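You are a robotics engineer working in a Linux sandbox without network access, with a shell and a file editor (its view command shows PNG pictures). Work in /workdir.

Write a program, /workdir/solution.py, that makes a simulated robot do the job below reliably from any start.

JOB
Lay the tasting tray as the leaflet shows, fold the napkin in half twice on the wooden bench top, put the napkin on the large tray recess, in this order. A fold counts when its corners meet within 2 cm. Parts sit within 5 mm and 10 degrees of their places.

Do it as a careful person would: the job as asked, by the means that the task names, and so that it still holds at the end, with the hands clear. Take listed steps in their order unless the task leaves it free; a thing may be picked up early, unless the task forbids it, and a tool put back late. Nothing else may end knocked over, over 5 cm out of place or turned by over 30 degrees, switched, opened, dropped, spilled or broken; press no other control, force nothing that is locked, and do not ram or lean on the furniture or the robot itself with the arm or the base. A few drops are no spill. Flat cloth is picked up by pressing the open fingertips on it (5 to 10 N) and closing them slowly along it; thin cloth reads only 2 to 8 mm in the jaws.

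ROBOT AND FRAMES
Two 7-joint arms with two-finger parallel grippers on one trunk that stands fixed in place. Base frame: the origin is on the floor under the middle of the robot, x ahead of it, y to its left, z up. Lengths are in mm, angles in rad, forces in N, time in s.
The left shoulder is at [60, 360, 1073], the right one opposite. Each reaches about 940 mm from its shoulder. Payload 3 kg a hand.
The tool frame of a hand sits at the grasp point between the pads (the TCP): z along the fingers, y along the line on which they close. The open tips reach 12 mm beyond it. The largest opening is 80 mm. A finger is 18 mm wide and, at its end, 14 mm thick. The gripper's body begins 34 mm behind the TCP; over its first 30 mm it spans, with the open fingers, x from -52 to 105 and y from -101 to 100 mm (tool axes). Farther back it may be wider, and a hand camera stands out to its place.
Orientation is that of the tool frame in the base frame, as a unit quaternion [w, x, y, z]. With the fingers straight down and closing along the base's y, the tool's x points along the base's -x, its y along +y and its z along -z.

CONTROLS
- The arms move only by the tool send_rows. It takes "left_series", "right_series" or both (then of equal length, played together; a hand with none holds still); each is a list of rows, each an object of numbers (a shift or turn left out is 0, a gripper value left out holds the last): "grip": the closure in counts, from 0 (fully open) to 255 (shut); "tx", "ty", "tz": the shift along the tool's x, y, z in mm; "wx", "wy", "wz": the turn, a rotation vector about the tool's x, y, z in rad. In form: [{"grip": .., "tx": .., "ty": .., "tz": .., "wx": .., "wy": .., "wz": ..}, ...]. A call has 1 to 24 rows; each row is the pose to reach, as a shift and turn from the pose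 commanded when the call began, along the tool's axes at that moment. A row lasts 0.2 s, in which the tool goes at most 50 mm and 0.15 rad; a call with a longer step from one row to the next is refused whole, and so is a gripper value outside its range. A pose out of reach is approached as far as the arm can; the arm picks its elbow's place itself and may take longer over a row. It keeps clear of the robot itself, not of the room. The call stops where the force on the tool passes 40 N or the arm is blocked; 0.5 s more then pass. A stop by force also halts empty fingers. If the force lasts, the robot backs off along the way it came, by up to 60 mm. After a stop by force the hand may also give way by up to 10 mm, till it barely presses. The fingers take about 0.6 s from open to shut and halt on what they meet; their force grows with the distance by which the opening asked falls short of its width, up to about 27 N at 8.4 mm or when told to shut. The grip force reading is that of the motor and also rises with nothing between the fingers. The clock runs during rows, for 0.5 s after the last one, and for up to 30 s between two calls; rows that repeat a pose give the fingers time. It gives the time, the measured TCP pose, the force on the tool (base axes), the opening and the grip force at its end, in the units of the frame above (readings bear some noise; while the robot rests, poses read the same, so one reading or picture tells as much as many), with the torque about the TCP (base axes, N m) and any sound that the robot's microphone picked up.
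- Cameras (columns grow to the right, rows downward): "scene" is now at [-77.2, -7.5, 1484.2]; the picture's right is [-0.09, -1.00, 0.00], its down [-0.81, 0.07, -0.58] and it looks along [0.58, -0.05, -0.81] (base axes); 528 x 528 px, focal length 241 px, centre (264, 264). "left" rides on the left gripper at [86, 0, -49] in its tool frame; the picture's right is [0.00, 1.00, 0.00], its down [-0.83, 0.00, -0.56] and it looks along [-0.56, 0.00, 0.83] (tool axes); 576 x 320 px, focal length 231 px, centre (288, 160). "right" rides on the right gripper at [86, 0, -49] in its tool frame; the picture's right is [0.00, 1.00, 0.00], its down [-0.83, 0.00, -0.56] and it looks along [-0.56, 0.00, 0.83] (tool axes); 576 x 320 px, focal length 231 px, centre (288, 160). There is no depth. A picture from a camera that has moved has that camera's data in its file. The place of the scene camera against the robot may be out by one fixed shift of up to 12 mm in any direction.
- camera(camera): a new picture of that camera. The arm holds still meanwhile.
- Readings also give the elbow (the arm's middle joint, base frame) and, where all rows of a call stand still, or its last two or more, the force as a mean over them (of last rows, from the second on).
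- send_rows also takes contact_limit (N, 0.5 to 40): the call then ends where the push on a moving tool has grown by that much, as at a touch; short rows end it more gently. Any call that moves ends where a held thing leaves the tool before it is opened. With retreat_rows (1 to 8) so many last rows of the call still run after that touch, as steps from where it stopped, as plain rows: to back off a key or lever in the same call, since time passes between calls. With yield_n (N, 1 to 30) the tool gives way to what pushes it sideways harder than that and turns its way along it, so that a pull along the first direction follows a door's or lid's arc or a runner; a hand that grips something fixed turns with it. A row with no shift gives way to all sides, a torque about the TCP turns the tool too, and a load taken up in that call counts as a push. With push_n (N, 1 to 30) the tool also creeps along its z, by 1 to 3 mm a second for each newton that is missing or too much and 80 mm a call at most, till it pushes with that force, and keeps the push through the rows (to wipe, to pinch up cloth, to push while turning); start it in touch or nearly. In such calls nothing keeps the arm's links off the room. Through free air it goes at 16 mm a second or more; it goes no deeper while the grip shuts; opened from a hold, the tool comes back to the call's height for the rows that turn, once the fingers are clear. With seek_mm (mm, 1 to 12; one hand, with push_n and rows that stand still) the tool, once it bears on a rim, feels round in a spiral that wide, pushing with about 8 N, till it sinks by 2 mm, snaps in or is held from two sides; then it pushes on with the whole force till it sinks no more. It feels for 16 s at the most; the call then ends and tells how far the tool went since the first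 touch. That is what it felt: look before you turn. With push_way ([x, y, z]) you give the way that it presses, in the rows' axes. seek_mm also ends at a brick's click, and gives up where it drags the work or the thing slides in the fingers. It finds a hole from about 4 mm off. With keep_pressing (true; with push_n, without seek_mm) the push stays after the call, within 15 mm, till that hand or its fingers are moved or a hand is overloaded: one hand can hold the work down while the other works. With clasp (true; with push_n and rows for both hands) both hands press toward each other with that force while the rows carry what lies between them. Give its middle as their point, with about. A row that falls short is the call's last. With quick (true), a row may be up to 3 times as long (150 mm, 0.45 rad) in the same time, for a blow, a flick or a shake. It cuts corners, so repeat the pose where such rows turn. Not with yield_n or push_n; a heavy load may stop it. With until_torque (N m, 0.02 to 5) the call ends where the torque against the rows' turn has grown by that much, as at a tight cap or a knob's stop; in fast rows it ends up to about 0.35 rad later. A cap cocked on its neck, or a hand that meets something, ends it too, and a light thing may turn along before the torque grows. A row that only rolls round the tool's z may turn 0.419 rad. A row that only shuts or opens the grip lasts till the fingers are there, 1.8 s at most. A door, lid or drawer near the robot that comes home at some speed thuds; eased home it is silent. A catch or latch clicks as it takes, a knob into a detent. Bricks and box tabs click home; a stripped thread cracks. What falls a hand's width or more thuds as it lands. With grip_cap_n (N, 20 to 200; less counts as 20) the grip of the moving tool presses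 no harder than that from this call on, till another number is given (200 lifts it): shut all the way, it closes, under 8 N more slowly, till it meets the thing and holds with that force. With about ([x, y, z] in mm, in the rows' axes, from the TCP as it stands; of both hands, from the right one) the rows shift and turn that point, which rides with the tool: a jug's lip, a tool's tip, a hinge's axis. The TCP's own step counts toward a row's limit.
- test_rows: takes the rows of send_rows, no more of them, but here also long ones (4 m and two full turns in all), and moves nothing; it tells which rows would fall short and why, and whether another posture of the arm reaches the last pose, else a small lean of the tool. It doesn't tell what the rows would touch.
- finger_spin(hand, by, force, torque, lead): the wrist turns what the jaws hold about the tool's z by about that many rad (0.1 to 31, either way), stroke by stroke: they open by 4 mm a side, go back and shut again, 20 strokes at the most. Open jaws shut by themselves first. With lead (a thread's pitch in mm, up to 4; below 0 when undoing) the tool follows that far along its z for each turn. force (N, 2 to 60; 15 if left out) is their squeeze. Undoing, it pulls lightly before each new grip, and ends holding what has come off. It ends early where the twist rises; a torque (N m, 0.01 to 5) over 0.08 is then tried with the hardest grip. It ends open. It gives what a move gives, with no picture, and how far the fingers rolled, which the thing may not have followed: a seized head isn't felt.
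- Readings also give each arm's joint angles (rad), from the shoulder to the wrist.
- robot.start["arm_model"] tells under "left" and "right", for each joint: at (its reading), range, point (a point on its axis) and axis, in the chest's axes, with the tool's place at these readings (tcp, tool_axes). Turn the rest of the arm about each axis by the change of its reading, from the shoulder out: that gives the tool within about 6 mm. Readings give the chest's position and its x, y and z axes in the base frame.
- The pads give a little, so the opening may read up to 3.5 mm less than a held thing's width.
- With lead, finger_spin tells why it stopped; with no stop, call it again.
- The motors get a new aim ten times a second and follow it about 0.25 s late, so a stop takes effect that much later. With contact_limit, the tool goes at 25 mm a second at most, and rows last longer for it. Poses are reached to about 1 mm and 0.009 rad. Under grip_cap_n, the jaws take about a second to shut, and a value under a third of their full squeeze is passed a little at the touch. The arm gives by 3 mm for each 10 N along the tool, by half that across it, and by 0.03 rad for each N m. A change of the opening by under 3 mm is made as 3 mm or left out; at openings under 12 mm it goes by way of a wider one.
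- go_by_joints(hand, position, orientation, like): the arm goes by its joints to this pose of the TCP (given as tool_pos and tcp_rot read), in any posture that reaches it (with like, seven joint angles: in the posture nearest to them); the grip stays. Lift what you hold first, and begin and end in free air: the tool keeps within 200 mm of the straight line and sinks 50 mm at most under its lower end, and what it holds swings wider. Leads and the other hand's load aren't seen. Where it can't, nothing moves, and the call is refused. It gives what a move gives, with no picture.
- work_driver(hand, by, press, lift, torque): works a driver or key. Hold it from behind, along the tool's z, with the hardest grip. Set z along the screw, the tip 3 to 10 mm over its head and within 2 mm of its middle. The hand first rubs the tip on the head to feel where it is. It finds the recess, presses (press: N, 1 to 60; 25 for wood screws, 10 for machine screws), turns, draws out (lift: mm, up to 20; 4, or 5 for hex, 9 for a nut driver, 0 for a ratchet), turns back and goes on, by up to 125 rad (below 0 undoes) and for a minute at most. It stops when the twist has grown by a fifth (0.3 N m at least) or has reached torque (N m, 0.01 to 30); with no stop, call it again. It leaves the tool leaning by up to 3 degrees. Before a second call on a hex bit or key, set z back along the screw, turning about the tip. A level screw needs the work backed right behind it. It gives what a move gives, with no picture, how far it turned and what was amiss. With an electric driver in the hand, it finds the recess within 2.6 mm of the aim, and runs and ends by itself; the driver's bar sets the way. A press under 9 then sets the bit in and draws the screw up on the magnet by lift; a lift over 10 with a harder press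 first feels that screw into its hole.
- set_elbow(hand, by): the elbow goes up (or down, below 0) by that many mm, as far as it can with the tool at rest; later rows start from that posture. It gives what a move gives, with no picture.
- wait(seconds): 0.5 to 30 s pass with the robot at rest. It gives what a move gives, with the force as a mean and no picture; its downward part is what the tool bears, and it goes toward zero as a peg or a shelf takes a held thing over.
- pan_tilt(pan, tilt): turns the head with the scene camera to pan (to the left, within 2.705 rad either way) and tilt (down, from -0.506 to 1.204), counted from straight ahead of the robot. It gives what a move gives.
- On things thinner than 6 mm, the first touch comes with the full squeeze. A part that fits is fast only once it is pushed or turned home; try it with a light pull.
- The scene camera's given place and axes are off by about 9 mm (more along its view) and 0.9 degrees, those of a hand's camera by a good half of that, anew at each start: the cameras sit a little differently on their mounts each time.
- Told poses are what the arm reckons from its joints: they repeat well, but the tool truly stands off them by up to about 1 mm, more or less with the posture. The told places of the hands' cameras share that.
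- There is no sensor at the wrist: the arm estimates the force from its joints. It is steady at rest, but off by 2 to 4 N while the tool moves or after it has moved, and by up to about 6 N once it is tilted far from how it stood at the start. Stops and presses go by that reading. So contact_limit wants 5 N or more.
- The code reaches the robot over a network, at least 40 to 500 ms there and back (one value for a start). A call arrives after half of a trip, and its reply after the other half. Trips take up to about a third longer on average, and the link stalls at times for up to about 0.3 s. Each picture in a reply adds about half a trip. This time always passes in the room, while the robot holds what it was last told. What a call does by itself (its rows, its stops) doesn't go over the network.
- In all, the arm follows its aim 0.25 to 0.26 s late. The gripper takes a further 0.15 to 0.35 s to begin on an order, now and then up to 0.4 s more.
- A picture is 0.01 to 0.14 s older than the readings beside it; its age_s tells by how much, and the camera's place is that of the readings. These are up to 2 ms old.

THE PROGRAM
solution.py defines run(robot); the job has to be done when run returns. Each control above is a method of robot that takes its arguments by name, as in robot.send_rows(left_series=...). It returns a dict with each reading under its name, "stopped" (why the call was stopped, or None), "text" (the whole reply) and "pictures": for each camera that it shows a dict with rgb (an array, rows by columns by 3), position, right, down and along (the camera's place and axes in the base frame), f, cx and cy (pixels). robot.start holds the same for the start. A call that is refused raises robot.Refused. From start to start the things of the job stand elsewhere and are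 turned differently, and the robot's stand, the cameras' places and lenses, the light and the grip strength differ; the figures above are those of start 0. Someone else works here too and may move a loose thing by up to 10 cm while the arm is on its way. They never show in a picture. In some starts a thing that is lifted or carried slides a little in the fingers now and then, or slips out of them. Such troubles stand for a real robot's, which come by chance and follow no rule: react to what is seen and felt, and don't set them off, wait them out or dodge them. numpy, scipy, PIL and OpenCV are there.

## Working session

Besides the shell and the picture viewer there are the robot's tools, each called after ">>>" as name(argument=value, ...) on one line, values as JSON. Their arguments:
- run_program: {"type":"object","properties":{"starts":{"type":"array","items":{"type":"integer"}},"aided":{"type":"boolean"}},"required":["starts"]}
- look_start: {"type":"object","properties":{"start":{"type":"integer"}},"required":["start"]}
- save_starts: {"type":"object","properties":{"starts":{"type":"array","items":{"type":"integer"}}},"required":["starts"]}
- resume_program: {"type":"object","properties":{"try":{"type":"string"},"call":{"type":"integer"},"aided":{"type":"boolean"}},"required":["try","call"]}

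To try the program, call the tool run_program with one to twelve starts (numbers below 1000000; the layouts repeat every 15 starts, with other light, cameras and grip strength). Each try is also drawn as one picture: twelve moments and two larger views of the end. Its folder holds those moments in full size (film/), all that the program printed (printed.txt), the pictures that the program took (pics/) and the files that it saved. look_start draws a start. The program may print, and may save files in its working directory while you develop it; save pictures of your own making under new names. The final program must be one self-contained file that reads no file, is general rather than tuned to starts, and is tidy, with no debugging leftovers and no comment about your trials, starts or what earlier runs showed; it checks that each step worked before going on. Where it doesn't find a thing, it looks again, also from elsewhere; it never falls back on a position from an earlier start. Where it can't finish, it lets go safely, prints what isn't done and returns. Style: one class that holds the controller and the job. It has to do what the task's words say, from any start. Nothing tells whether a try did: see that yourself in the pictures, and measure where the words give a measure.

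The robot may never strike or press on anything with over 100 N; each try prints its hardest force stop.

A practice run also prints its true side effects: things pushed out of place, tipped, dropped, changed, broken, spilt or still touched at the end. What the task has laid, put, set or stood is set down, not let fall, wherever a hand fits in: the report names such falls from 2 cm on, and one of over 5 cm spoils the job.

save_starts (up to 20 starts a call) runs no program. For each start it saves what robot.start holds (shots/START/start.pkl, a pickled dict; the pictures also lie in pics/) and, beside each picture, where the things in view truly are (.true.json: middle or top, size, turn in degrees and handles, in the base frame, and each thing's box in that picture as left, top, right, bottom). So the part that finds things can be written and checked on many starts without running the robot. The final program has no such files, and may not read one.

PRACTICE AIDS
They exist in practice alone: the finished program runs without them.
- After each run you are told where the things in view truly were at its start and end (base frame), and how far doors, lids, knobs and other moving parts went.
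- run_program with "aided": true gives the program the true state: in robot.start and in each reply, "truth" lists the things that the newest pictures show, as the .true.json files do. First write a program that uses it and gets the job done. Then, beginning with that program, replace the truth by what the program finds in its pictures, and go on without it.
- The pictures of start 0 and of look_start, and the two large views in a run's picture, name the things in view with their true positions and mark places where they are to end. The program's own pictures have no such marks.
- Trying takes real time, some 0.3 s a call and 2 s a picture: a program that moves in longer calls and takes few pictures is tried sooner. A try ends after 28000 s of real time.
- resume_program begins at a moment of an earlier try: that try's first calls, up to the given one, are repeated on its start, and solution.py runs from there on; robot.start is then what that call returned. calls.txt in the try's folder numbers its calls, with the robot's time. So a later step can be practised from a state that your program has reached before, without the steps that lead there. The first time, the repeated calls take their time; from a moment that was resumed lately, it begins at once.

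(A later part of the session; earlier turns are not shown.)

```bash
cd /workdir; for d in runs/006*; do echo == $d; cat $d/log.txt; done
```

```text
== runs/006_start0
30 search card
47 inspect lemon [ 611.2 -120.9  763.7] 0.92 err [-0.8  0.1  0.7] yaw -1 tilt 0/3
59 pick lemon right True cost 0.0 [-0.7  0.  11.7] pitch 0 lean 0 gap 39.4 16.0
63   hold [-5.4 -0.3 16.1] turn [-0.  -2.9 -0.1] 39.4 before err [-1.5  0.1  0.1] yaw 1 tilt 1/0 after err [ 2.4  0.3 -4.6] yaw 1 tilt 1/3
65   hold [-5.4 -0.5 16.6] turn [-0.  -0.7 -0.2] 39.4 before err [ 3.   0.8 -4.1] yaw 1 tilt 3/0 after err [ 2.8  1.1 -4.5] yaw 1 tilt 3/1
79 seated lemon True [-2.4 -0.4  1.5] 1.8 0.88 err [-0.6  0.9  0.8] yaw 0 tilt 0/2
91 inspect pistachio [ 611.1 -214.7  762.6] 0.89 err [ 0.1  0.3 -0.4] yaw -0 tilt 0/3
104 pick pistachio right True cost 0.0 [ 0.4  0.  11. ] pitch 0 lean 0 gap 39.1 15.6
108   hold [-3.6  0.2 14.5] turn [ 0.1  0.1 -0.1] 39.1 before err [-1.1  0.6 -0.9] yaw -0 tilt 0/0 after err [ 2.9  0.4 -4.4] yaw -0 tilt 0/0
110   hold [-3.6  0.2 15. ] turn [-0.  -0.6  0.1] 39.1 before err [ 3.6 -0.2 -3.7] yaw -0 tilt 1/0 after err [ 3.5 -0.2 -4.2] yaw -0 tilt 1/1
124 seated pistachio False [-2.3  0.9  3.7] 8.2 0.96 err [-0.6  0.5 -0. ] yaw 0 tilt 7/8
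130 inspect pistachio [ 741.  -238.6  768.8] 0.86 err [ 0.   0.4 -0.2] yaw -0 tilt 7/11
142 pick pistachio right True cost 0.0 [ 0.2  0.  11.2] pitch 0 lean 0 gap 38.8 17.5
144   hold [-3.8  0.1 17.3] turn [ 1.   1.1 -0.2] 38.8 before err [-0.1  0.5  0.9] yaw -0 tilt 3/0 after err [ 4.3  0.7 -5.1] yaw -0 tilt 3/1
146   hold [-3.6  0.2 17.1] turn [ 0.3 -0.1 -0.1] 38.8 before err [ 3.9  0.3 -5.4] yaw -0 tilt 3/1 after err [ 3.6  0.3 -5.3] yaw -0 tilt 3/1
160 seated pistachio False [-2.1  0.5  3.5] 9.4 0.92 err [-0.4 -0.1 -0.3] yaw -1 tilt 7/9
166 inspect pistachio [ 740.6 -239.1  768.5] 0.93 err [-0.4 -0.1 -0.5] yaw -0 tilt 7/11
180 pick pistachio right True cost 0.0 [-0.1  0.  10.8] pitch 0 lean 0 gap 38.8 15.9
183   hold [-3.5  0.2 15.7] turn [ 0.1  2.5 -0. ] 38.8 before err [-1.1  0.1 -0.4] yaw -0 tilt 4/0 after err [ 3.  -0.2 -5.1] yaw -0 tilt 4/3
185   hold [-3.6  0.2 15.5] turn [ 0.2 -0.1 -0.1] 38.8 before err [ 2.9 -0.4 -5. ] yaw -0 tilt 1/0 after err [ 3.1 -0.3 -4.8] yaw -1 tilt 1/1
199 seated pistachio False [-3.2  0.3  3.4] 9.8 0.93 err [-0.3 -0.3 -0.4] yaw 0 tilt 7/10
205 inspect pistachio [ 739.7 -239.3  768.9] 0.94 err [-0.3 -0.3 -0.1] yaw 0 tilt 7/12
220 pick pistachio right True cost 0.0 [-0.1  0.  11.3] pitch 0 lean 0 gap 39.1 15.4
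222   hold [-2.8  0.1 16.4] turn [ 0.2  2.8 -0.1] 39.1 before err [ 0.2  0.3 -0.4] yaw -0 tilt 4/0 after err [ 3.7  0.2 -5.3] yaw -0 tilt 4/3
224   hold [-3.3 -0.2 16.7] turn [ 0.3 -0.5 -0.1] 39.1 before err [ 2.5 -0.7 -5.2] yaw -0 tilt 1/0 after err [ 2.9 -0.3 -5.5] yaw -0 tilt 1/1
237 seated pistachio False [-2.1 -0.4  3.5] 9.6 0.94 err [-0.3  0.  -0.2] yaw -1 tilt 7/10
243 inspect pistachio [ 740.4 -239.9  769. ] 0.96 err [-0.6  0.1 -0. ] yaw -1 tilt 7/11
254 pick pistachio right True cost 0.0 [-0.2  0.  11.3] pitch 0 lean 0 gap 38.8 17.3
257   hold [-3.9  0.  16.6] turn [ 0.1  1.9 -0.1] 38.8 before err [-0.6  0.4  0.7] yaw -0 tilt 3/0 after err [ 3.5  0.4 -4.4] yaw -0 tilt 3/2
259   hold [-3.8  0.1 17.1] turn [ 0.4 -0.2 -0.2] 38.8 before err [ 4.  -0.4 -4.8] yaw -0 tilt 2/0 after err [ 3.9 -0.3 -5.3] yaw -0 tilt 2/0
272 seated pistachio False [-2.   1.5  3.7] 10.9 0.92 err [-0.4 -0.3 -0. ] yaw -0 tilt 7/11
279 inspect pistachio [ 740.7 -237.9  768.9] 0.96 err [-0.3  0.1 -0.1] yaw -1 tilt 7/11
292 pick pistachio right True cost 0.0 [-0.3  0.  11. ] pitch 0 lean 0 gap 39.1 15.7
294   hold [-3.4 -0.1 16.4] turn [ 0.1  2.9 -0.1] 39.1 before err [-0.5 -0.2  0.4] yaw -0 tilt 5/0 after err [ 3.3 -0.  -4.8] yaw -0 tilt 5/3
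296   hold [-3.6  0.4 16.2] turn [ 0.2 -0.3 -0. ] 39.1 before err [ 2.7  0.5 -5.3] yaw -0 tilt 2/0 after err [ 2.8  0.  -5.1] yaw -0 tilt 2/0
310 seated pistachio False [-2.7 -0.2  3.6] 9.0 0.97 err [-0.7  0.4 -0.2] yaw -0 tilt 7/9
316 inspect pistachio [ 740.3 -239.7  768.7] 0.95 err [-0.7  0.3 -0.3] yaw -1 tilt 7/11
328 pick pistachio right True cost 0.0 [-0.7  0.  11.3] pitch 0 lean 0 gap 38.8 17.1
330   hold [-4.1  0.1 16.8] turn [ 0.2  1.8 -0.1] 38.8 before err [-0.1  0.2 -0.5] yaw 0 tilt 4/0 after err [ 3.8  0.2 -5.8] yaw 0 tilt 4/2
332   hold [-4.2  0.5 17. ] turn [ 0.8  0.4 -0.2] 38.8 before err [ 3.1  0.2 -4.7] yaw -0 tilt 2/0 after err [ 3.4  0.1 -4.9] yaw -1 tilt 2/1
346 seated pistachio False [-3.9  0.3  4.1] 8.3 0.98 err [-1.1 -0.1  0.3] yaw -0 tilt 7/8
346 Traceback (most recent call last):
  File "solution.py", line 1226, in run
    j.lay_tray(j.calibrate())
    ~~~~~~~~~~^^^^^^^^^^^^^^^
  File "solution.py", line 1167, in lay_tray
    self.lay(min(cakes, key=lambda name: plans[name].cost if plans.get(name) else 99))
    ~~~~~~~~^^^^^^^^^^^^^^^^^^^^^^^^^^^^^^^^^^^^^^^^^^^^^^^^^^^^^^^^^^^^^^^^^^^^^^^^^^
  File "solution.py", line 1156, in lay
    raise self.Trouble(f"the {slot} does not sit in its place")
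<run_path>.TastingJob.Trouble: the pistachio does not sit in its place

== runs/006_start1
35 search card
55 inspect pistachio [ 671.1 -231.   763.1] 0.96 err [0.1 0.  0.1] yaw -0 tilt 0/1
72 pick pistachio right True cost 0.0 [-0.5  0.  10.2] pitch 0 lean 0 gap 39.4 17.6
75   hold [-0.9 -0.4 11.8] turn [ 0.2  6.8 -0.1] 39.4 before err [-0.9 -0.5 -0.2] yaw -0 tilt 0/0 after err [ 0.9 -0.1 -1.6] yaw -0 tilt 0/7
78   hold [-0.5 -0.2 13.1] turn [0.1 1.5 0.1] 39.4 before err [ 0.7 -0.3 -0.7] yaw -0 tilt 7/0 after err [ 0.6 -0.5 -1.9] yaw 0 tilt 7/1
94 seated pistachio True [-1.1  0.1  1.1] 1.1 0.80 err [-0.3  0.3  0.3] yaw 1 tilt 0/1
108 inspect raspberry [602.2  18.8 761.2] 0.84 err [-0.8 -0.2  0.2] yaw -0 tilt 9/8
125 pick raspberry right True cost 0.0 [-0.  -0.1 10.9] pitch 0 lean 0 gap 39.7 17.6
131   hold [-0.4  7.8 11.4] turn [ 0.1 24.7  0.2] 39.7 before err [-1.   0.1  1.4] yaw -0 tilt 1/1 after err [-3.3 -0.3 -1.3] yaw 0 tilt 1/25
133   hold [-0.7  7.1 20.1] turn [ 0.1  4.3 -0. ] 39.7 before err [-3.4 -0.  -0.7] yaw 0 tilt 2/22 after err [ 2.2 -0.4 -8.4] yaw 0 tilt 2/27
150 seated raspberry False [-0.2 -0.3  4.8] 5.4 0.73 err [-0.6 -0.5  1.1] yaw -3 tilt 7/5
159 inspect raspberry [ 851.2 -271.9  771.3] 0.70 err [-0.8 -1.9  2.3] yaw 1 tilt 7/11
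175 pick raspberry right True cost 2.0 [-0.2  0.  10.7] pitch -16 lean 0 gap 39.7 17.3
178   hold [ 0.3 -0.2 15.4] turn [ 0.1 16.5 -0.3] 39.7 before err [-2.9  0.   2.1] yaw 2 tilt 6/0 after err [ 1.1  0.2 -2. ] yaw 2 tilt 6/17
180   hold [-0.3  0.1 16.5] turn [ 0.2  0.2 -0.2] 39.7 before err [ 0.5  0.  -1.4] yaw 1 tilt 11/0 after err [ 1.2 -0.2 -2.5] yaw 1 tilt 11/1
198 seated raspberry False [-1.3 -0.1  2.9] 3.0 0.65 err [-0.8 -0.1  1.2] yaw -1 tilt 0/2
209 inspect raspberry [ 850.9 -270.6  767.8] 0.76 err [-0.1 -0.6  0.8] yaw -0 tilt 0/3
224 pick raspberry right True cost 0.0 [ 0.3  0.  11.2] pitch 0 lean 0 gap 38.9 17.0
230   hold [-4.2 -0.6 18.9] turn [-0.  -1.8 -0.1] 38.9 before err [-0.2 -0.3  1.9] yaw 0 tilt 0/0 after err [ 3.7  0.3 -5.9] yaw 0 tilt 0/2
232   hold [-3.8 -0.5 19.2] turn [-0.1  0.2  0. ] 38.9 before err [ 4.2 -0.1 -5.8] yaw -0 tilt 2/0 after err [ 3.8 -0.2 -6.1] yaw -0 tilt 2/0
246 seated raspberry False [-2.  -0.4  4. ] 6.0 0.74 err [ 0.7 -0.7  0.3] yaw 1 tilt 7/6
256 inspect raspberry [ 849.1 -271.1  769.8] 0.72 err [ 0.1 -1.1  0.8] yaw 2 tilt 7/8
274 pick raspberry right True cost 1.0 [ 0.   0.1 10.8] pitch -8 lean 0 gap 39.2 17.8
277   hold [-0.4  8.5 17. ] turn [ 0.1  0.2 -0.1] 38.1 before err [-3.3 -0.8 18.9] yaw -0 tilt 2/0 after err [ 5.2 -0.5 12.8] yaw -0 tilt 2/0
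279   hold [-0.4  8.5 17. ] turn [0. 0. 0.] 38.1 before err [ 4.3  0.1 11.6] yaw 0 tilt 3/1 after err [ 4.3  0.1 11.6] yaw 0 tilt 3/1
286   STOP stopped in row 4 (right hand): the force on the tool changed by as much as was asked; the 
296 seated raspberry True [-1.9  0.1  2.3] 3.4 0.83 err [ 0.2 -0.4  0.5] yaw -0 tilt 0/3
310 inspect chocolate [627.9 -48.6 763.6] 0.99 err [-0.1  0.4  0.6] yaw 0 tilt 0/1
324 pick chocolate right True cost 0.0 [-0.3  0.  11. ] pitch 0 lean 0 gap 40.2 18.8
329   hold [8.3 0.6 2. ] turn [-0.  -2.9  0.1] 40.2 before err [-0.7 -1.1  0.9] yaw 0 tilt 0/0 after err [-9.4 -1.4 10.3] yaw 0 tilt 0/3
332   STOP stopped in row 4 (right hand): the force on the tool changed by as much as was asked; the 
332   hold [16.4  0.1 -1.9] turn [ 0.1 -1.2 -0.1] 39.7 before err [-9.3 -0.3 15.5] yaw -0 tilt 1/0 after err [-17.4   0.3  19.8] yaw -0 tilt 1/1
335   STOP stopped in row 2 (right hand): the force on the tool changed by as much as was asked; the 
340   STOP stopped in row 3 (right hand): the force on the tool passed its limit at 42 N (the reading
340   TEXT ['stops so far: 1, the hardest at 42 N']
342   TEXT ['stops so far: 1, the hardest at 42 N']
344   TEXT ['stops so far: 1, the hardest at 42 N']
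345   TEXT ['stops so far: 1, the hardest at 42 N']
348   TEXT ['stops so far: 1, the hardest at 42 N']
351   TEXT ['stops so far: 1, the hardest at 42 N']
351 seated chocolate False [-3.4  2.3  8.4] 45.2 0.18 err [-22.6   3.7   7.6] yaw -11 tilt 13/44
353   TEXT ['stops so far: 1, the hardest at 42 N']
356   TEXT ['stops so far: 1, the hardest at 42 N']
360   TEXT ['stops so far: 1, the hardest at 42 N']
363   TEXT ['stops so far: 1, the hardest at 42 N']
367   TEXT ['stops so far: 1, the hardest at 42 N']
371   TEXT ['stops so far: 1, the hardest at 42 N']
375   TEXT ['stops so far: 1, the hardest at 42 N']
375 inspect chocolate [ 799.  -271.8  765.4] 0.75 err [ 0.  -1.8 -0.6] yaw -1 tilt 13/11
378   TEXT ['stops so far: 1, the hardest at 42 N']
380   TEXT ['stops so far: 1, the hardest at 42 N']
382   TEXT ['stops so far: 1, the hardest at 42 N']
383   TEXT ['stops so far: 1, the hardest at 42 N']
384   TEXT ['stops so far: 1, the hardest at 42 N']
387   TEXT ['stops so far: 1, the hardest at 42 N']
388   TEXT ['stops so far: 1, the hardest at 42 N']
390   TEXT ['stops so far: 1, the hardest at 42 N']
390 pick chocolate right True cost 1.0 [-0.   0.  14.7] pitch 0 lean 0 gap 40.2 17.5
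392   TEXT ['stops so far: 1, the hardest at 42 N']
393   TEXT ['stops so far: 1, the hardest at 42 N']
393   hold [-3.7  1.  17.4] turn [ 0.2  4.1 -0.1] 40.2 before err [-0.2 -0.7 -0.4] yaw -0 tilt 5/0 after err [ 4.6 -1.8 -2.8] yaw -0 tilt 5/4
396   TEXT ['stops so far: 1, the hardest at 42 N']
396   hold [-3.1  1.2 16.9] turn [ 0.   1.6 -0. ] 40.2 before err [ 4.9 -1.6 -3.8] yaw -0 tilt 5/0 after err [ 4.7 -1.8 -3.2] yaw -0 tilt 5/2
397   TEXT ['stops so far: 1, the hardest at 42 N']
398   TEXT ['stops so far: 1, the hardest at 42 N']
400   TEXT ['stops so far: 1, the hardest at 42 N']
401   TEXT ['stops so far: 1, the hardest at 42 N']
402   TEXT ['stops so far: 1, the hardest at 42 N']
404   TEXT ['stops so far: 1, the hardest at 42 N']
406   TEXT ['stops so far: 1, the hardest at 42 N']
407   TEXT ['stops so far: 1, the hardest at 42 N']
409   TEXT ['stops so far: 1, the hardest at 42 N']
413   TEXT ['stops so far: 1, the hardest at 42 N']
413 seated chocolate False [-1.7  1.5  1.4] 14.4 0.68 err [0.3 0.6 0.7] yaw 1 tilt 13/14
415   TEXT ['stops so far: 1, the hardest at 42 N']
418   TEXT ['stops so far: 1, the hardest at 42 N']
421   TEXT ['stops so far: 1, the hardest at 42 N']
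425   TEXT ['stops so far: 1, the hardest at 42 N']
426   TEXT ['stops so far: 1, the hardest at 42 N']
428   TEXT ['stops so far: 1, the hardest at 42 N']
431   TEXT ['stops so far: 1, the hardest at 42 N']
435   TEXT ['stops so far: 1, the hardest at 42 N']
436   TEXT ['stops so far: 1, the hardest at 42 N']
438   TEXT ['stops so far: 1, the hardest at 42 N']
441   TEXT ['stops so far: 1, the hardest at 42 N']
441 inspect chocolate [ 779.3 -266.4  764. ] 0.70 err [ 1.3  1.6 -2. ] yaw 1 tilt 13/17
444   TEXT ['stops so far: 1, the hardest at 42 N']
446   TEXT ['stops so far: 1, the hardest at 42 N']
448   TEXT ['stops so far: 1, the hardest at 42 N']
451   STOP stopped in row 9 (right hand): the force on the tool changed by as much as was asked; the 
451   TEXT ['stops so far: 1, the hardest at 42 N']
452   TEXT ['stops so far: 1, the hardest at 42 N']
452 pick chocolate right False cost 0.0 [ 0.  0. 11.] pitch 0 lean 0 gap 49.1 0.0
455   TEXT ['stops so far: 1, the hardest at 42 N']
457   TEXT ['stops so far: 1, the hardest at 42 N']
460   TEXT ['stops so far: 1, the hardest at 42 N']
461   TEXT ['stops so far: 1, the hardest at 42 N']
461 inspect chocolate [ 780.7 -254.5  765.2] 0.65 err [0.7 0.5 0.2] yaw 1 tilt 15/15
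464   TEXT ['stops so far: 1, the hardest at 42 N']
465   TEXT ['stops so far: 1, the hardest at 42 N']
469   TEXT ['stops so far: 1, the hardest at 42 N']
470   TEXT ['stops so far: 1, the hardest at 42 N']
470 pick chocolate right False cost 1.7 [ 0.  0. 15.] pitch 0 lean 0 gap 79.9 0.1
473   TEXT ['stops so far: 1, the hardest at 42 N']
475   TEXT ['stops so far: 1, the hardest at 42 N']
478   TEXT ['stops so far: 1, the hardest at 42 N']
479   TEXT ['stops so far: 1, the hardest at 42 N']
479 inspect chocolate [ 780.6 -254.7  765.9] 0.64 err [0.6 0.3 0.9] yaw 2 tilt 15/16
482   TEXT ['stops so far: 1, the hardest at 42 N']
484   TEXT ['stops so far: 1, the hardest at 42 N']
486   TEXT ['stops so far: 1, the hardest at 42 N']
488   TEXT ['stops so far: 1, the hardest at 42 N']
489   TEXT ['stops so far: 1, the hardest at 42 N']
490   TEXT ['stops so far: 1, the hardest at 42 N']
492   TEXT ['stops so far: 1, the hardest at 42 N']
494   TEXT ['stops so far: 1, the hardest at 42 N']
496   TEXT ['stops so far: 1, the hardest at 42 N']
496 pick chocolate right True cost 1.0 [-0.  -0.5 14.5] pitch 0 lean 0 gap 39.7 17.1
497   TEXT ['stops so far: 1, the hardest at 42 N']
501   TEXT ['stops so far: 1, the hardest at 42 N']
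501   hold [-1.7 -1.3 12. ] turn [ 0.2 -8.9 -0. ] 39.2 before err [ 1.6 -0.   4.5] yaw 0 tilt 3/0 after err [ 0.5 -1.7  6.9] yaw 0 tilt 3/9
504   TEXT ['stops so far: 1, the hardest at 42 N']
504   hold [ 0.5 -1.5 15.4] turn [ 0.2 13.  -0. ] 39.2 before err [-1.8 -1.8  6.3] yaw 0 tilt 6/0 after err [1.9 0.4 3.6] yaw 0 tilt 6/13
506   TEXT ['stops so far: 1, the hardest at 42 N']
507   TEXT ['stops so far: 1, the hardest at 42 N']
508   TEXT ['stops so far: 1, the hardest at 42 N']
510   TEXT ['stops so far: 1, the hardest at 42 N']
511   TEXT ['stops so far: 1, the hardest at 42 N']
513   TEXT ['stops so far: 1, the hardest at 42 N']
515   TEXT ['stops so far: 1, the hardest at 42 N']
516   TEXT ['stops so far: 1, the hardest at 42 N']
518   TEXT ['stops so far: 1, the hardest at 42 N']
522   TEXT ['stops so far: 1, the hardest at 42 N']
522 seated chocolate False [ 0.  -0.2 -3.2] 10.3 0.64 err [ 1.8 -0.1  0.1] yaw 1 tilt 4/10
524   TEXT ['stops so far: 1, the hardest at 42 N']
527   TEXT ['stops so far: 1, the hardest at 42 N']
528   TEXT ['stops so far: 1, the hardest at 42 N']
530   TEXT ['stops so far: 1, the hardest at 42 N']
533   TEXT ['stops so far: 1, the hardest at 42 N']
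534   TEXT ['stops so far: 1, the hardest at 42 N']
535   TEXT ['stops so far: 1, the hardest at 42 N']
538   TEXT ['stops so far: 1, the hardest at 42 N']
540   TEXT ['stops so far: 1, the hardest at 42 N']
542   TEXT ['stops so far: 1, the hardest at 42 N']
545   TEXT ['stops so far: 1, the hardest at 42 N']
546   TEXT ['stops so far: 1, the hardest at 42 N']
546 inspect chocolate [ 779.8 -268.9  762.3] 0.55 err [1.8 0.1 0.3] yaw 0 tilt 4/9
549   TEXT ['stops so far: 1, the hardest at 42 N']
552   TEXT ['stops so far: 1, the hardest at 42 N']
554   TEXT ['stops so far: 1, the hardest at 42 N']
555   TEXT ['stops so far: 1, the hardest at 42 N']
556   TEXT ['stops so far: 1, the hardest at 42 N']
559   TEXT ['stops so far: 1, the hardest at 42 N']
560   TEXT ['stops so far: 1, the hardest at 42 N']
562   TEXT ['stops so far: 1, the hardest at 42 N']
562 pick chocolate right True cost 0.0 [ 0.   0.5 11. ] pitch 0 lean 0 gap 38.3 17.1
564   TEXT ['stops so far: 1, the hardest at 42 N']
568   TEXT ['stops so far: 1, the hardest at 42 N']
568   hold [-0.6  8.  -0.3] turn [ 0.   1.4 -6.4] 38.3 before err [ 0.9 -1.  -0.2] yaw 0 tilt 5/1 after err [-6.7 -0.7 10.8] yaw -6 tilt 5/2
571   TEXT ['stops so far: 1, the hardest at 42 N']
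571   hold [ 0.7  7.9 -0.6] turn [ 0.2  1.3 -0.2] 38.3 before err [-7.2 -1.3 11.1] yaw -7 tilt 4/1 after err [-7.1  0.  11.3] yaw -7 tilt 4/2
573   STOP stopped in row 1 (right hand): the force on the tool changed by as much as was asked; the 
573   TEXT ['stops so far: 1, the hardest at 42 N']
574   TEXT ['stops so far: 1, the hardest at 42 N']
576   TEXT ['stops so far: 1, the hardest at 42 N']
577   TEXT ['stops so far: 1, the hardest at 42 N']
578   TEXT ['stops so far: 1, the hardest at 42 N']
581   TEXT ['stops so far: 1, the hardest at 42 N']
583   TEXT ['stops so far: 1, the hardest at 42 N']
584   TEXT ['stops so far: 1, the hardest at 42 N']
586   TEXT ['stops so far: 1, the hardest at 42 N']
590   TEXT ['stops so far: 1, the hardest at 42 N']
590 seated chocolate False [ 0.6 -0.6 -1. ] 24.1 0.22 err [-8.3 -0.8 -0.7] yaw -0 tilt 9/24
592   TEXT ['stops so far: 1, the hardest at 42 N']
594   TEXT ['stops so far: 1, the hardest at 42 N']
596   TEXT ['stops so far: 1, the hardest at 42 N']
597   TEXT ['stops so far: 1, the hardest at 42 N']
600   TEXT ['stops so far: 1, the hardest at 42 N']
602   TEXT ['stops so far: 1, the hardest at 42 N']
603   TEXT ['stops so far: 1, the hardest at 42 N']
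606   TEXT ['stops so far: 1, the hardest at 42 N']
608   TEXT ['stops so far: 1, the hardest at 42 N']
609   TEXT ['stops so far: 1, the hardest at 42 N']
612   TEXT ['stops so far: 1, the hardest at 42 N']
614   TEXT ['stops so far: 1, the hardest at 42 N']
615   TEXT ['stops so far: 1, the hardest at 42 N']
618   TEXT ['stops so far: 1, the hardest at 42 N']
619   TEXT ['stops so far: 1, the hardest at 42 N']
621   TEXT ['stops so far: 1, the hardest at 42 N']
624   TEXT ['stops so far: 1, the hardest at 42 N']
625   TEXT ['stops so far: 1, the hardest at 42 N']
625 inspect chocolate [ 789.3 -270.8  760.8] 0.61 err [ 1.3 -1.8 -4.2] yaw 1 tilt 9/11
628   TEXT ['stops so far: 1, the hardest at 42 N']
631   TEXT ['stops so far: 1, the hardest at 42 N']
631 pick chocolate right False cost 3.6 [ 0.  0. 15.] pitch 0 lean 0 gap 79.9 0.1
631 Traceback (most recent call last):
  File "solution.py", line 1226, in run
    j.lay_tray(j.calibrate())
    ~~~~~~~~~~^^^^^^^^^^^^^^^
  File "solution.py", line 1167, in lay_tray
    self.lay(min(cakes, key=lambda name: plans[name].cost if plans.get(name) else 99))
    ~~~~~~~~^^^^^^^^^^^^^^^^^^^^^^^^^^^^^^^^^^^^^^^^^^^^^^^^^^^^^^^^^^^^^^^^^^^^^^^^^^
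  File "solution.py", line 1156, in lay
    raise self.Trouble(f"the {slot} does not sit in its place")
<run_path>.TastingJob.Trouble: the chocolate does not sit in its place
```

```bash
cd /workdir; ls; ls dev runs 2>/dev/null; wc -l dev/*.py
```

```text
dev
pics
runs
shots
solution.py
start0
dev:
base0.py
build.py
cal.pkl
data.py
e_collect.py
e_lay.py
e_log.py
p0_head.py
p1_motion.py
p2_vision.py
p3_tray.py
p4_parts.py
p5_lay.py
show.py
t_col.py
t_ik.py
t_like.py
t_pad.py
t_parts.py
t_tray.py
t_tray2.py
tl.py

runs:
002_start0
003_start11
004_start0
005_start1
005_start10
005_start13
005_start14
005_start2
005_start4
005_start5
005_start6
005_start7
005_start9
006_start0
006_start1
   36 dev/base0.py
   12 dev/build.py
   19 dev/data.py
   47 dev/e_collect.py
   11 dev/e_lay.py
   51 dev/e_log.py
   36 dev/p0_head.py
  200 dev/p1_motion.py
   98 dev/p2_vision.py
  114 dev/p3_tray.py
  277 dev/p4_parts.py
  445 dev/p5_lay.py
   15 dev/show.py
   32 dev/t_col.py
   21 dev/t_ik.py
    8 dev/t_like.py
   18 dev/t_pad.py
   33 dev/t_parts.py
   38 dev/t_tray.py
   42 dev/t_tray2.py
   36 dev/tl.py
 1589 total
```

```bash
cd /workdir/dev; cat p0_head.py p1_motion.py
```

```text
"""Lays the tasting tray, spreads and folds the napkin, and puts it in the large recess.

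Lengths are in mm and angles in degrees, in the robot's base frame unless said otherwise.
"""
import itertools
from types import SimpleNamespace as Record

import cv2
import numpy as np
from scipy import ndimage
from scipy.optimize import least_squares
from scipy.spatial.transform import Rotation


class TastingJob:
    """The controller of both arms, what the cameras find, and the steps of the job."""

    class Trouble(Exception):
        """A step did not go as planned."""

    HANDS = ("left", "right")
    UP = np.array([0.0, 0.0, 1.0])
    CAMERA_IN_TOOL = np.array([86.0, 0.0, -49.0])
    TIP = 12.0
    EASY_POSTURE = np.array([0.0, 0.2, 0.0, 1.9, 0.0, 1.1, 0.0])

    def __init__(self, robot):
        self.robot = robot
        self.state = robot.start
        self.model = robot.start["arm_model"]
        self.mount = {hand: np.zeros(6) for hand in self.HANDS}
        self.wood = {}
        self.tray = None
        self.loose = {}
        self.laid = {}

    # ------------------------------------------------------------------ geometry

    @staticmethod
    def turn(axis, degrees):
        """The rotation matrix about an axis, given as a letter or a vector."""
        axis = np.eye(3)["xyz".index(axis)] if isinstance(axis, str) else np.asarray(axis, float)
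        return cv2.Rodrigues(axis / np.linalg.norm(axis) * np.radians(degrees))[0]

    @classmethod
    def facing(cls, yaw=0.0, pitch=0.0, roll=0.0):
        """A tool orientation. At zero the fingers point down and the camera is on the robot's side;
        pitch swings the fingers away from the camera, roll swings them along the closing line."""
        return cls.turn("z", yaw) @ cls.turn("y", -pitch) @ cls.turn("x", roll) @ np.diag([-1.0, 1.0, -1.0])

    @staticmethod
    def unit(vector):
        vector = np.asarray(vector, float)
        return vector / np.maximum(np.linalg.norm(vector, axis=-1, keepdims=True), 1e-9)

    @staticmethod
    def wrap(degrees, period=360.0):
        return (degrees + period / 2) % period - period / 2

    @staticmethod
    def heading(vector):
        return float(np.degrees(np.arctan2(vector[1], vector[0])))

    # ------------------------------------------------------------------ kinematics

    def forward(self, hand, angles):
        """The tool's pose at these joint angles, and a point and the axis of each joint."""
        arm = self.model[hand]
        rot, shift = np.eye(3), np.array(self.state["chest position"], float)
        points, axes = np.zeros((7, 3)), np.zeros((7, 3))
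        for i in range(7):
            point, axis = np.array(arm["point"][i]), np.array(arm["axis"][i])
            points[i], axes[i] = rot @ point + shift, rot @ axis
            rot = rot @ cv2.Rodrigues(axis * (angles[i] - arm["at"][i]))[0]
            shift = points[i] - rot @ point
        return rot @ np.array(arm["tcp"]) + shift, rot @ np.array(arm["tool_axes"]).T, points, axes

    def posture(self, hand, place, rot, seed=None):
        """Joint angles with the elbow up that reach a pose well inside the limits, or None."""
        low, high = np.array(self.model[hand]["range"]).T + np.array([[0.1], [-0.1]])
        low[3] = 0.62
        if seed is None:
            starts = [np.r_[self.EASY_POSTURE[:6], wrist] for wrist in np.linspace(low[6], high[6], 7)[1::2]]
            starts.sort(key=lambda q: -np.trace(self.forward(hand, q)[1].T @ rot))
        else:
            starts = [np.array(seed, float)]
        pull = np.array([0.0, 0.0, 1.0, 0.0, 0.5, 0.0, 0.0])
        for angles in starts[:2]:
            for step in range(60):
                here, frame, points, axes = self.forward(hand, angles)
                error = np.r_[(place - here) / 300, cv2.Rodrigues(rot @ frame.T)[0].ravel()]
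                if step > 12 and np.linalg.norm(error) < 0.002:
                    return angles
                jacobian = np.r_[np.cross(axes, here - points).T / 300, axes.T]
                stuck = ((angles <= low) | (angles >= high)) & ((jacobian.T @ error > 0) == (angles >= high))
                jacobian[:, stuck] = 0
                inverse = jacobian.T @ np.linalg.inv(jacobian @ jacobian.T + 0.002 * np.eye(6))
                change = inverse @ error
                if step < 12:
                    change -= 0.3 * (np.eye(7) - inverse @ jacobian) @ (pull * angles)
                angles = np.clip(angles + change * min(1.0, 0.5 / (np.abs(change).max() + 1e-9)), low, high)
        return None

    # ------------------------------------------------------------------ moving

    def pose(self, hand):
        w, x, y, z = self.state[hand + "_tcp_rot"]
        return np.array(self.state[hand + "_tool_pos"], float), Rotation.from_quat([x, y, z, w]).as_matrix()

    def gap(self, hand):
        return float(self.state[hand + "_finger_gap"])

    def joints(self, hand):
        return np.array(self.state[hand + "_joint angles"], float)

    def call(self, control, **arguments):
        """Runs a control, keeps its readings and tells whether it ran to its end."""
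        self.state = getattr(self.robot, control)(**arguments)
        return not self.state["stopped"]

    @staticmethod
    def counts(gap):
        return float(np.clip(255 * (1 - gap / 80), 0, 255))

    def follow(self, paths, step=40.0, swing=0.13, **options):
        """Takes one or both hands through lists of poses, in step with each other.
        A pose is (place, orientation) or (place, orientation, finger gap)."""
        trail = {hand: [] for hand in paths}
        last = {hand: self.pose(hand) for hand in paths}
        for poses in zip(*paths.values()):
            legs = {hand: (np.asarray(pose[0], float) - last[hand][0],
                           Rotation.from_matrix(last[hand][1].T @ pose[1]).as_rotvec())
                    for hand, pose in zip(paths, poses)}
            count = 1 + int(max(max(np.linalg.norm(d) / step, np.linalg.norm(w) / swing) for d, w in legs.values()))
            for hand, pose in zip(paths, poses):
                (place, rot), (shift, spin) = last[hand], legs[hand]
                trail[hand] += [(place + shift * t, rot @ cv2.Rodrigues(spin * t)[0], *pose[2:])
                                for t in np.arange(1, count + 1) / count]
                last[hand] = (np.asarray(pose[0], float), pose[1])
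        total = len(next(iter(trail.values())))
        for batch in np.array_split(np.arange(total), -(-total // 22)):
            series = {}
            for hand in paths:
                place, rot = self.pose(hand)
                rows = []
                for index in batch:
                    there, frame, *gap = trail[hand][index]
                    values = np.r_[rot.T @ (there - place), Rotation.from_matrix(rot.T @ frame).as_rotvec()]
                    rows.append(dict(zip(("tx", "ty", "tz", "wx", "wy", "wz"), values.tolist())))
                    if gap:
                        rows[-1]["grip"] = self.counts(gap[0])
                series[hand + "_series"] = rows
            if not self.call("send_rows", **series, **options):
                return False
        return True

    def line(self, hand, place, rot=None, **options):
        """A straight move; tells whether it ran to its end."""
        return self.follow({hand: [(place, self.pose(hand)[1] if rot is None else rot)]}, **options)

    def settle(self, hand, place, rot, within=0.5):
        """Takes out what is left of the error after a move."""
        for _ in range(3):
            here, frame = self.pose(hand)
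            if np.linalg.norm(place - here) < within and Rotation.from_matrix(frame.T @ rot).magnitude() < 0.007:
                return
            self.line(hand, place, rot, step=10)

    def set_gap(self, hand, gap, rows=1, **options):
        gaps = np.linspace(self.gap(hand), gap, rows + 1)[1:]
        return self.call("send_rows", **{hand + "_series": [{"grip": self.counts(g)} for g in gaps]}, **options)

    def jump(self, hand, place, rot):
        """A move by the joints through free air, into the posture with the elbow up."""
        place = np.asarray(place, float)
        angles = self.posture(hand, place, rot)
        if angles is None:
            return False
        x, y, z, w = Rotation.from_matrix(rot).as_quat().tolist()
        try:
            return self.call("go_by_joints", hand=hand, position=place.tolist(), orientation=[w, x, y, z],
                             like=angles.tolist())
        except self.robot.Refused:
            return False

    def hand_boxes(self, gap):
        """The fingers, body and camera as boxes (low corner, high corner) in the tool's frame."""
        boxes = [((-52, -101, -140), (45, 101, -34)), ((0, -32, -140), (106, 32, -34))]
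        for top, end, thick in ((-6, self.TIP, 14), (-12, -6, 18), (-18, -12, 22), (-34, -18, 30)):
            boxes += [((-10, gap / 2, top), (10, gap / 2 + thick, end)), ((-10, -gap / 2 - thick, top), (10, -gap / 2, end))]
        return np.array(boxes, float)

    def hand_depth(self, rot, gap=80.0, boxes=slice(None)):
        """How far the lowest point of the hand lies below the TCP."""
        low, high = np.moveaxis(self.hand_boxes(gap)[boxes], 1, 0)
        return float(np.maximum(-low * rot[2], -high * rot[2]).sum(1).max())

    def clearance(self, place, rot, gap, points):
        """The least distance from the hand to any of the points; below zero where one is inside it."""
        if len(points) == 0:
            return np.inf
        low, high = np.moveaxis(self.hand_boxes(gap), 1, 0)
        local = ((points - place) @ rot)[:, None]
        outside = np.maximum(low - local, local - high)
        return float((np.linalg.norm(np.maximum(outside, 0), axis=-1) + np.minimum(outside.max(-1), 0)).min())

    def travel(self, hand, place, rot):
        """Takes an empty hand to a pose, passing above all that stands on the bench."""
        place = np.asarray(place, float)
        if self.posture(hand, place, rot) is None:
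            return False
        here, frame = self.pose(hand)
        ceiling = (self.bench if self.tray is not None else place[2] - 300) + 85
        floor = ceiling + max(self.hand_depth(rot), self.hand_depth(frame))
        spin = self.posture(hand, place, rot, self.joints(hand))
        near = (spin is not None and np.linalg.norm(place - here) < 250 and abs(self.joints(hand)[2]) < 0.7
                and np.abs(spin - self.joints(hand)).max() < 1.2)
        floor += 0 if near else 35
        above = [np.r_[point[:2], max(point[2], floor)] for point in (here, place)]
        if near:
            return self.follow({hand: [(above[0], frame), (above[1], rot), (place, rot)]})
        if here[2] < floor - 1:
            self.line(hand, above[0], frame)
        if not self.jump(hand, above[1], rot):
            return False
        return above[1][2] < place[2] + 1 or self.line(hand, place, rot)

    def park(self, hand):
        """Takes a hand out of the other one's way."""
        home = np.array([430.0, 450.0 if hand == "left" else -450.0, 1030.0])
        if np.linalg.norm(self.pose(hand)[0] - home) > 20 and not self.travel(hand, home, self.facing()):
            self.follow({hand: [(np.r_[self.pose(hand)[0][:2], home[2]], self.pose(hand)[1]), (home, self.facing())]})

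    def take_turn(self, hand):
        self.park("right" if hand == "left" else "left")
```

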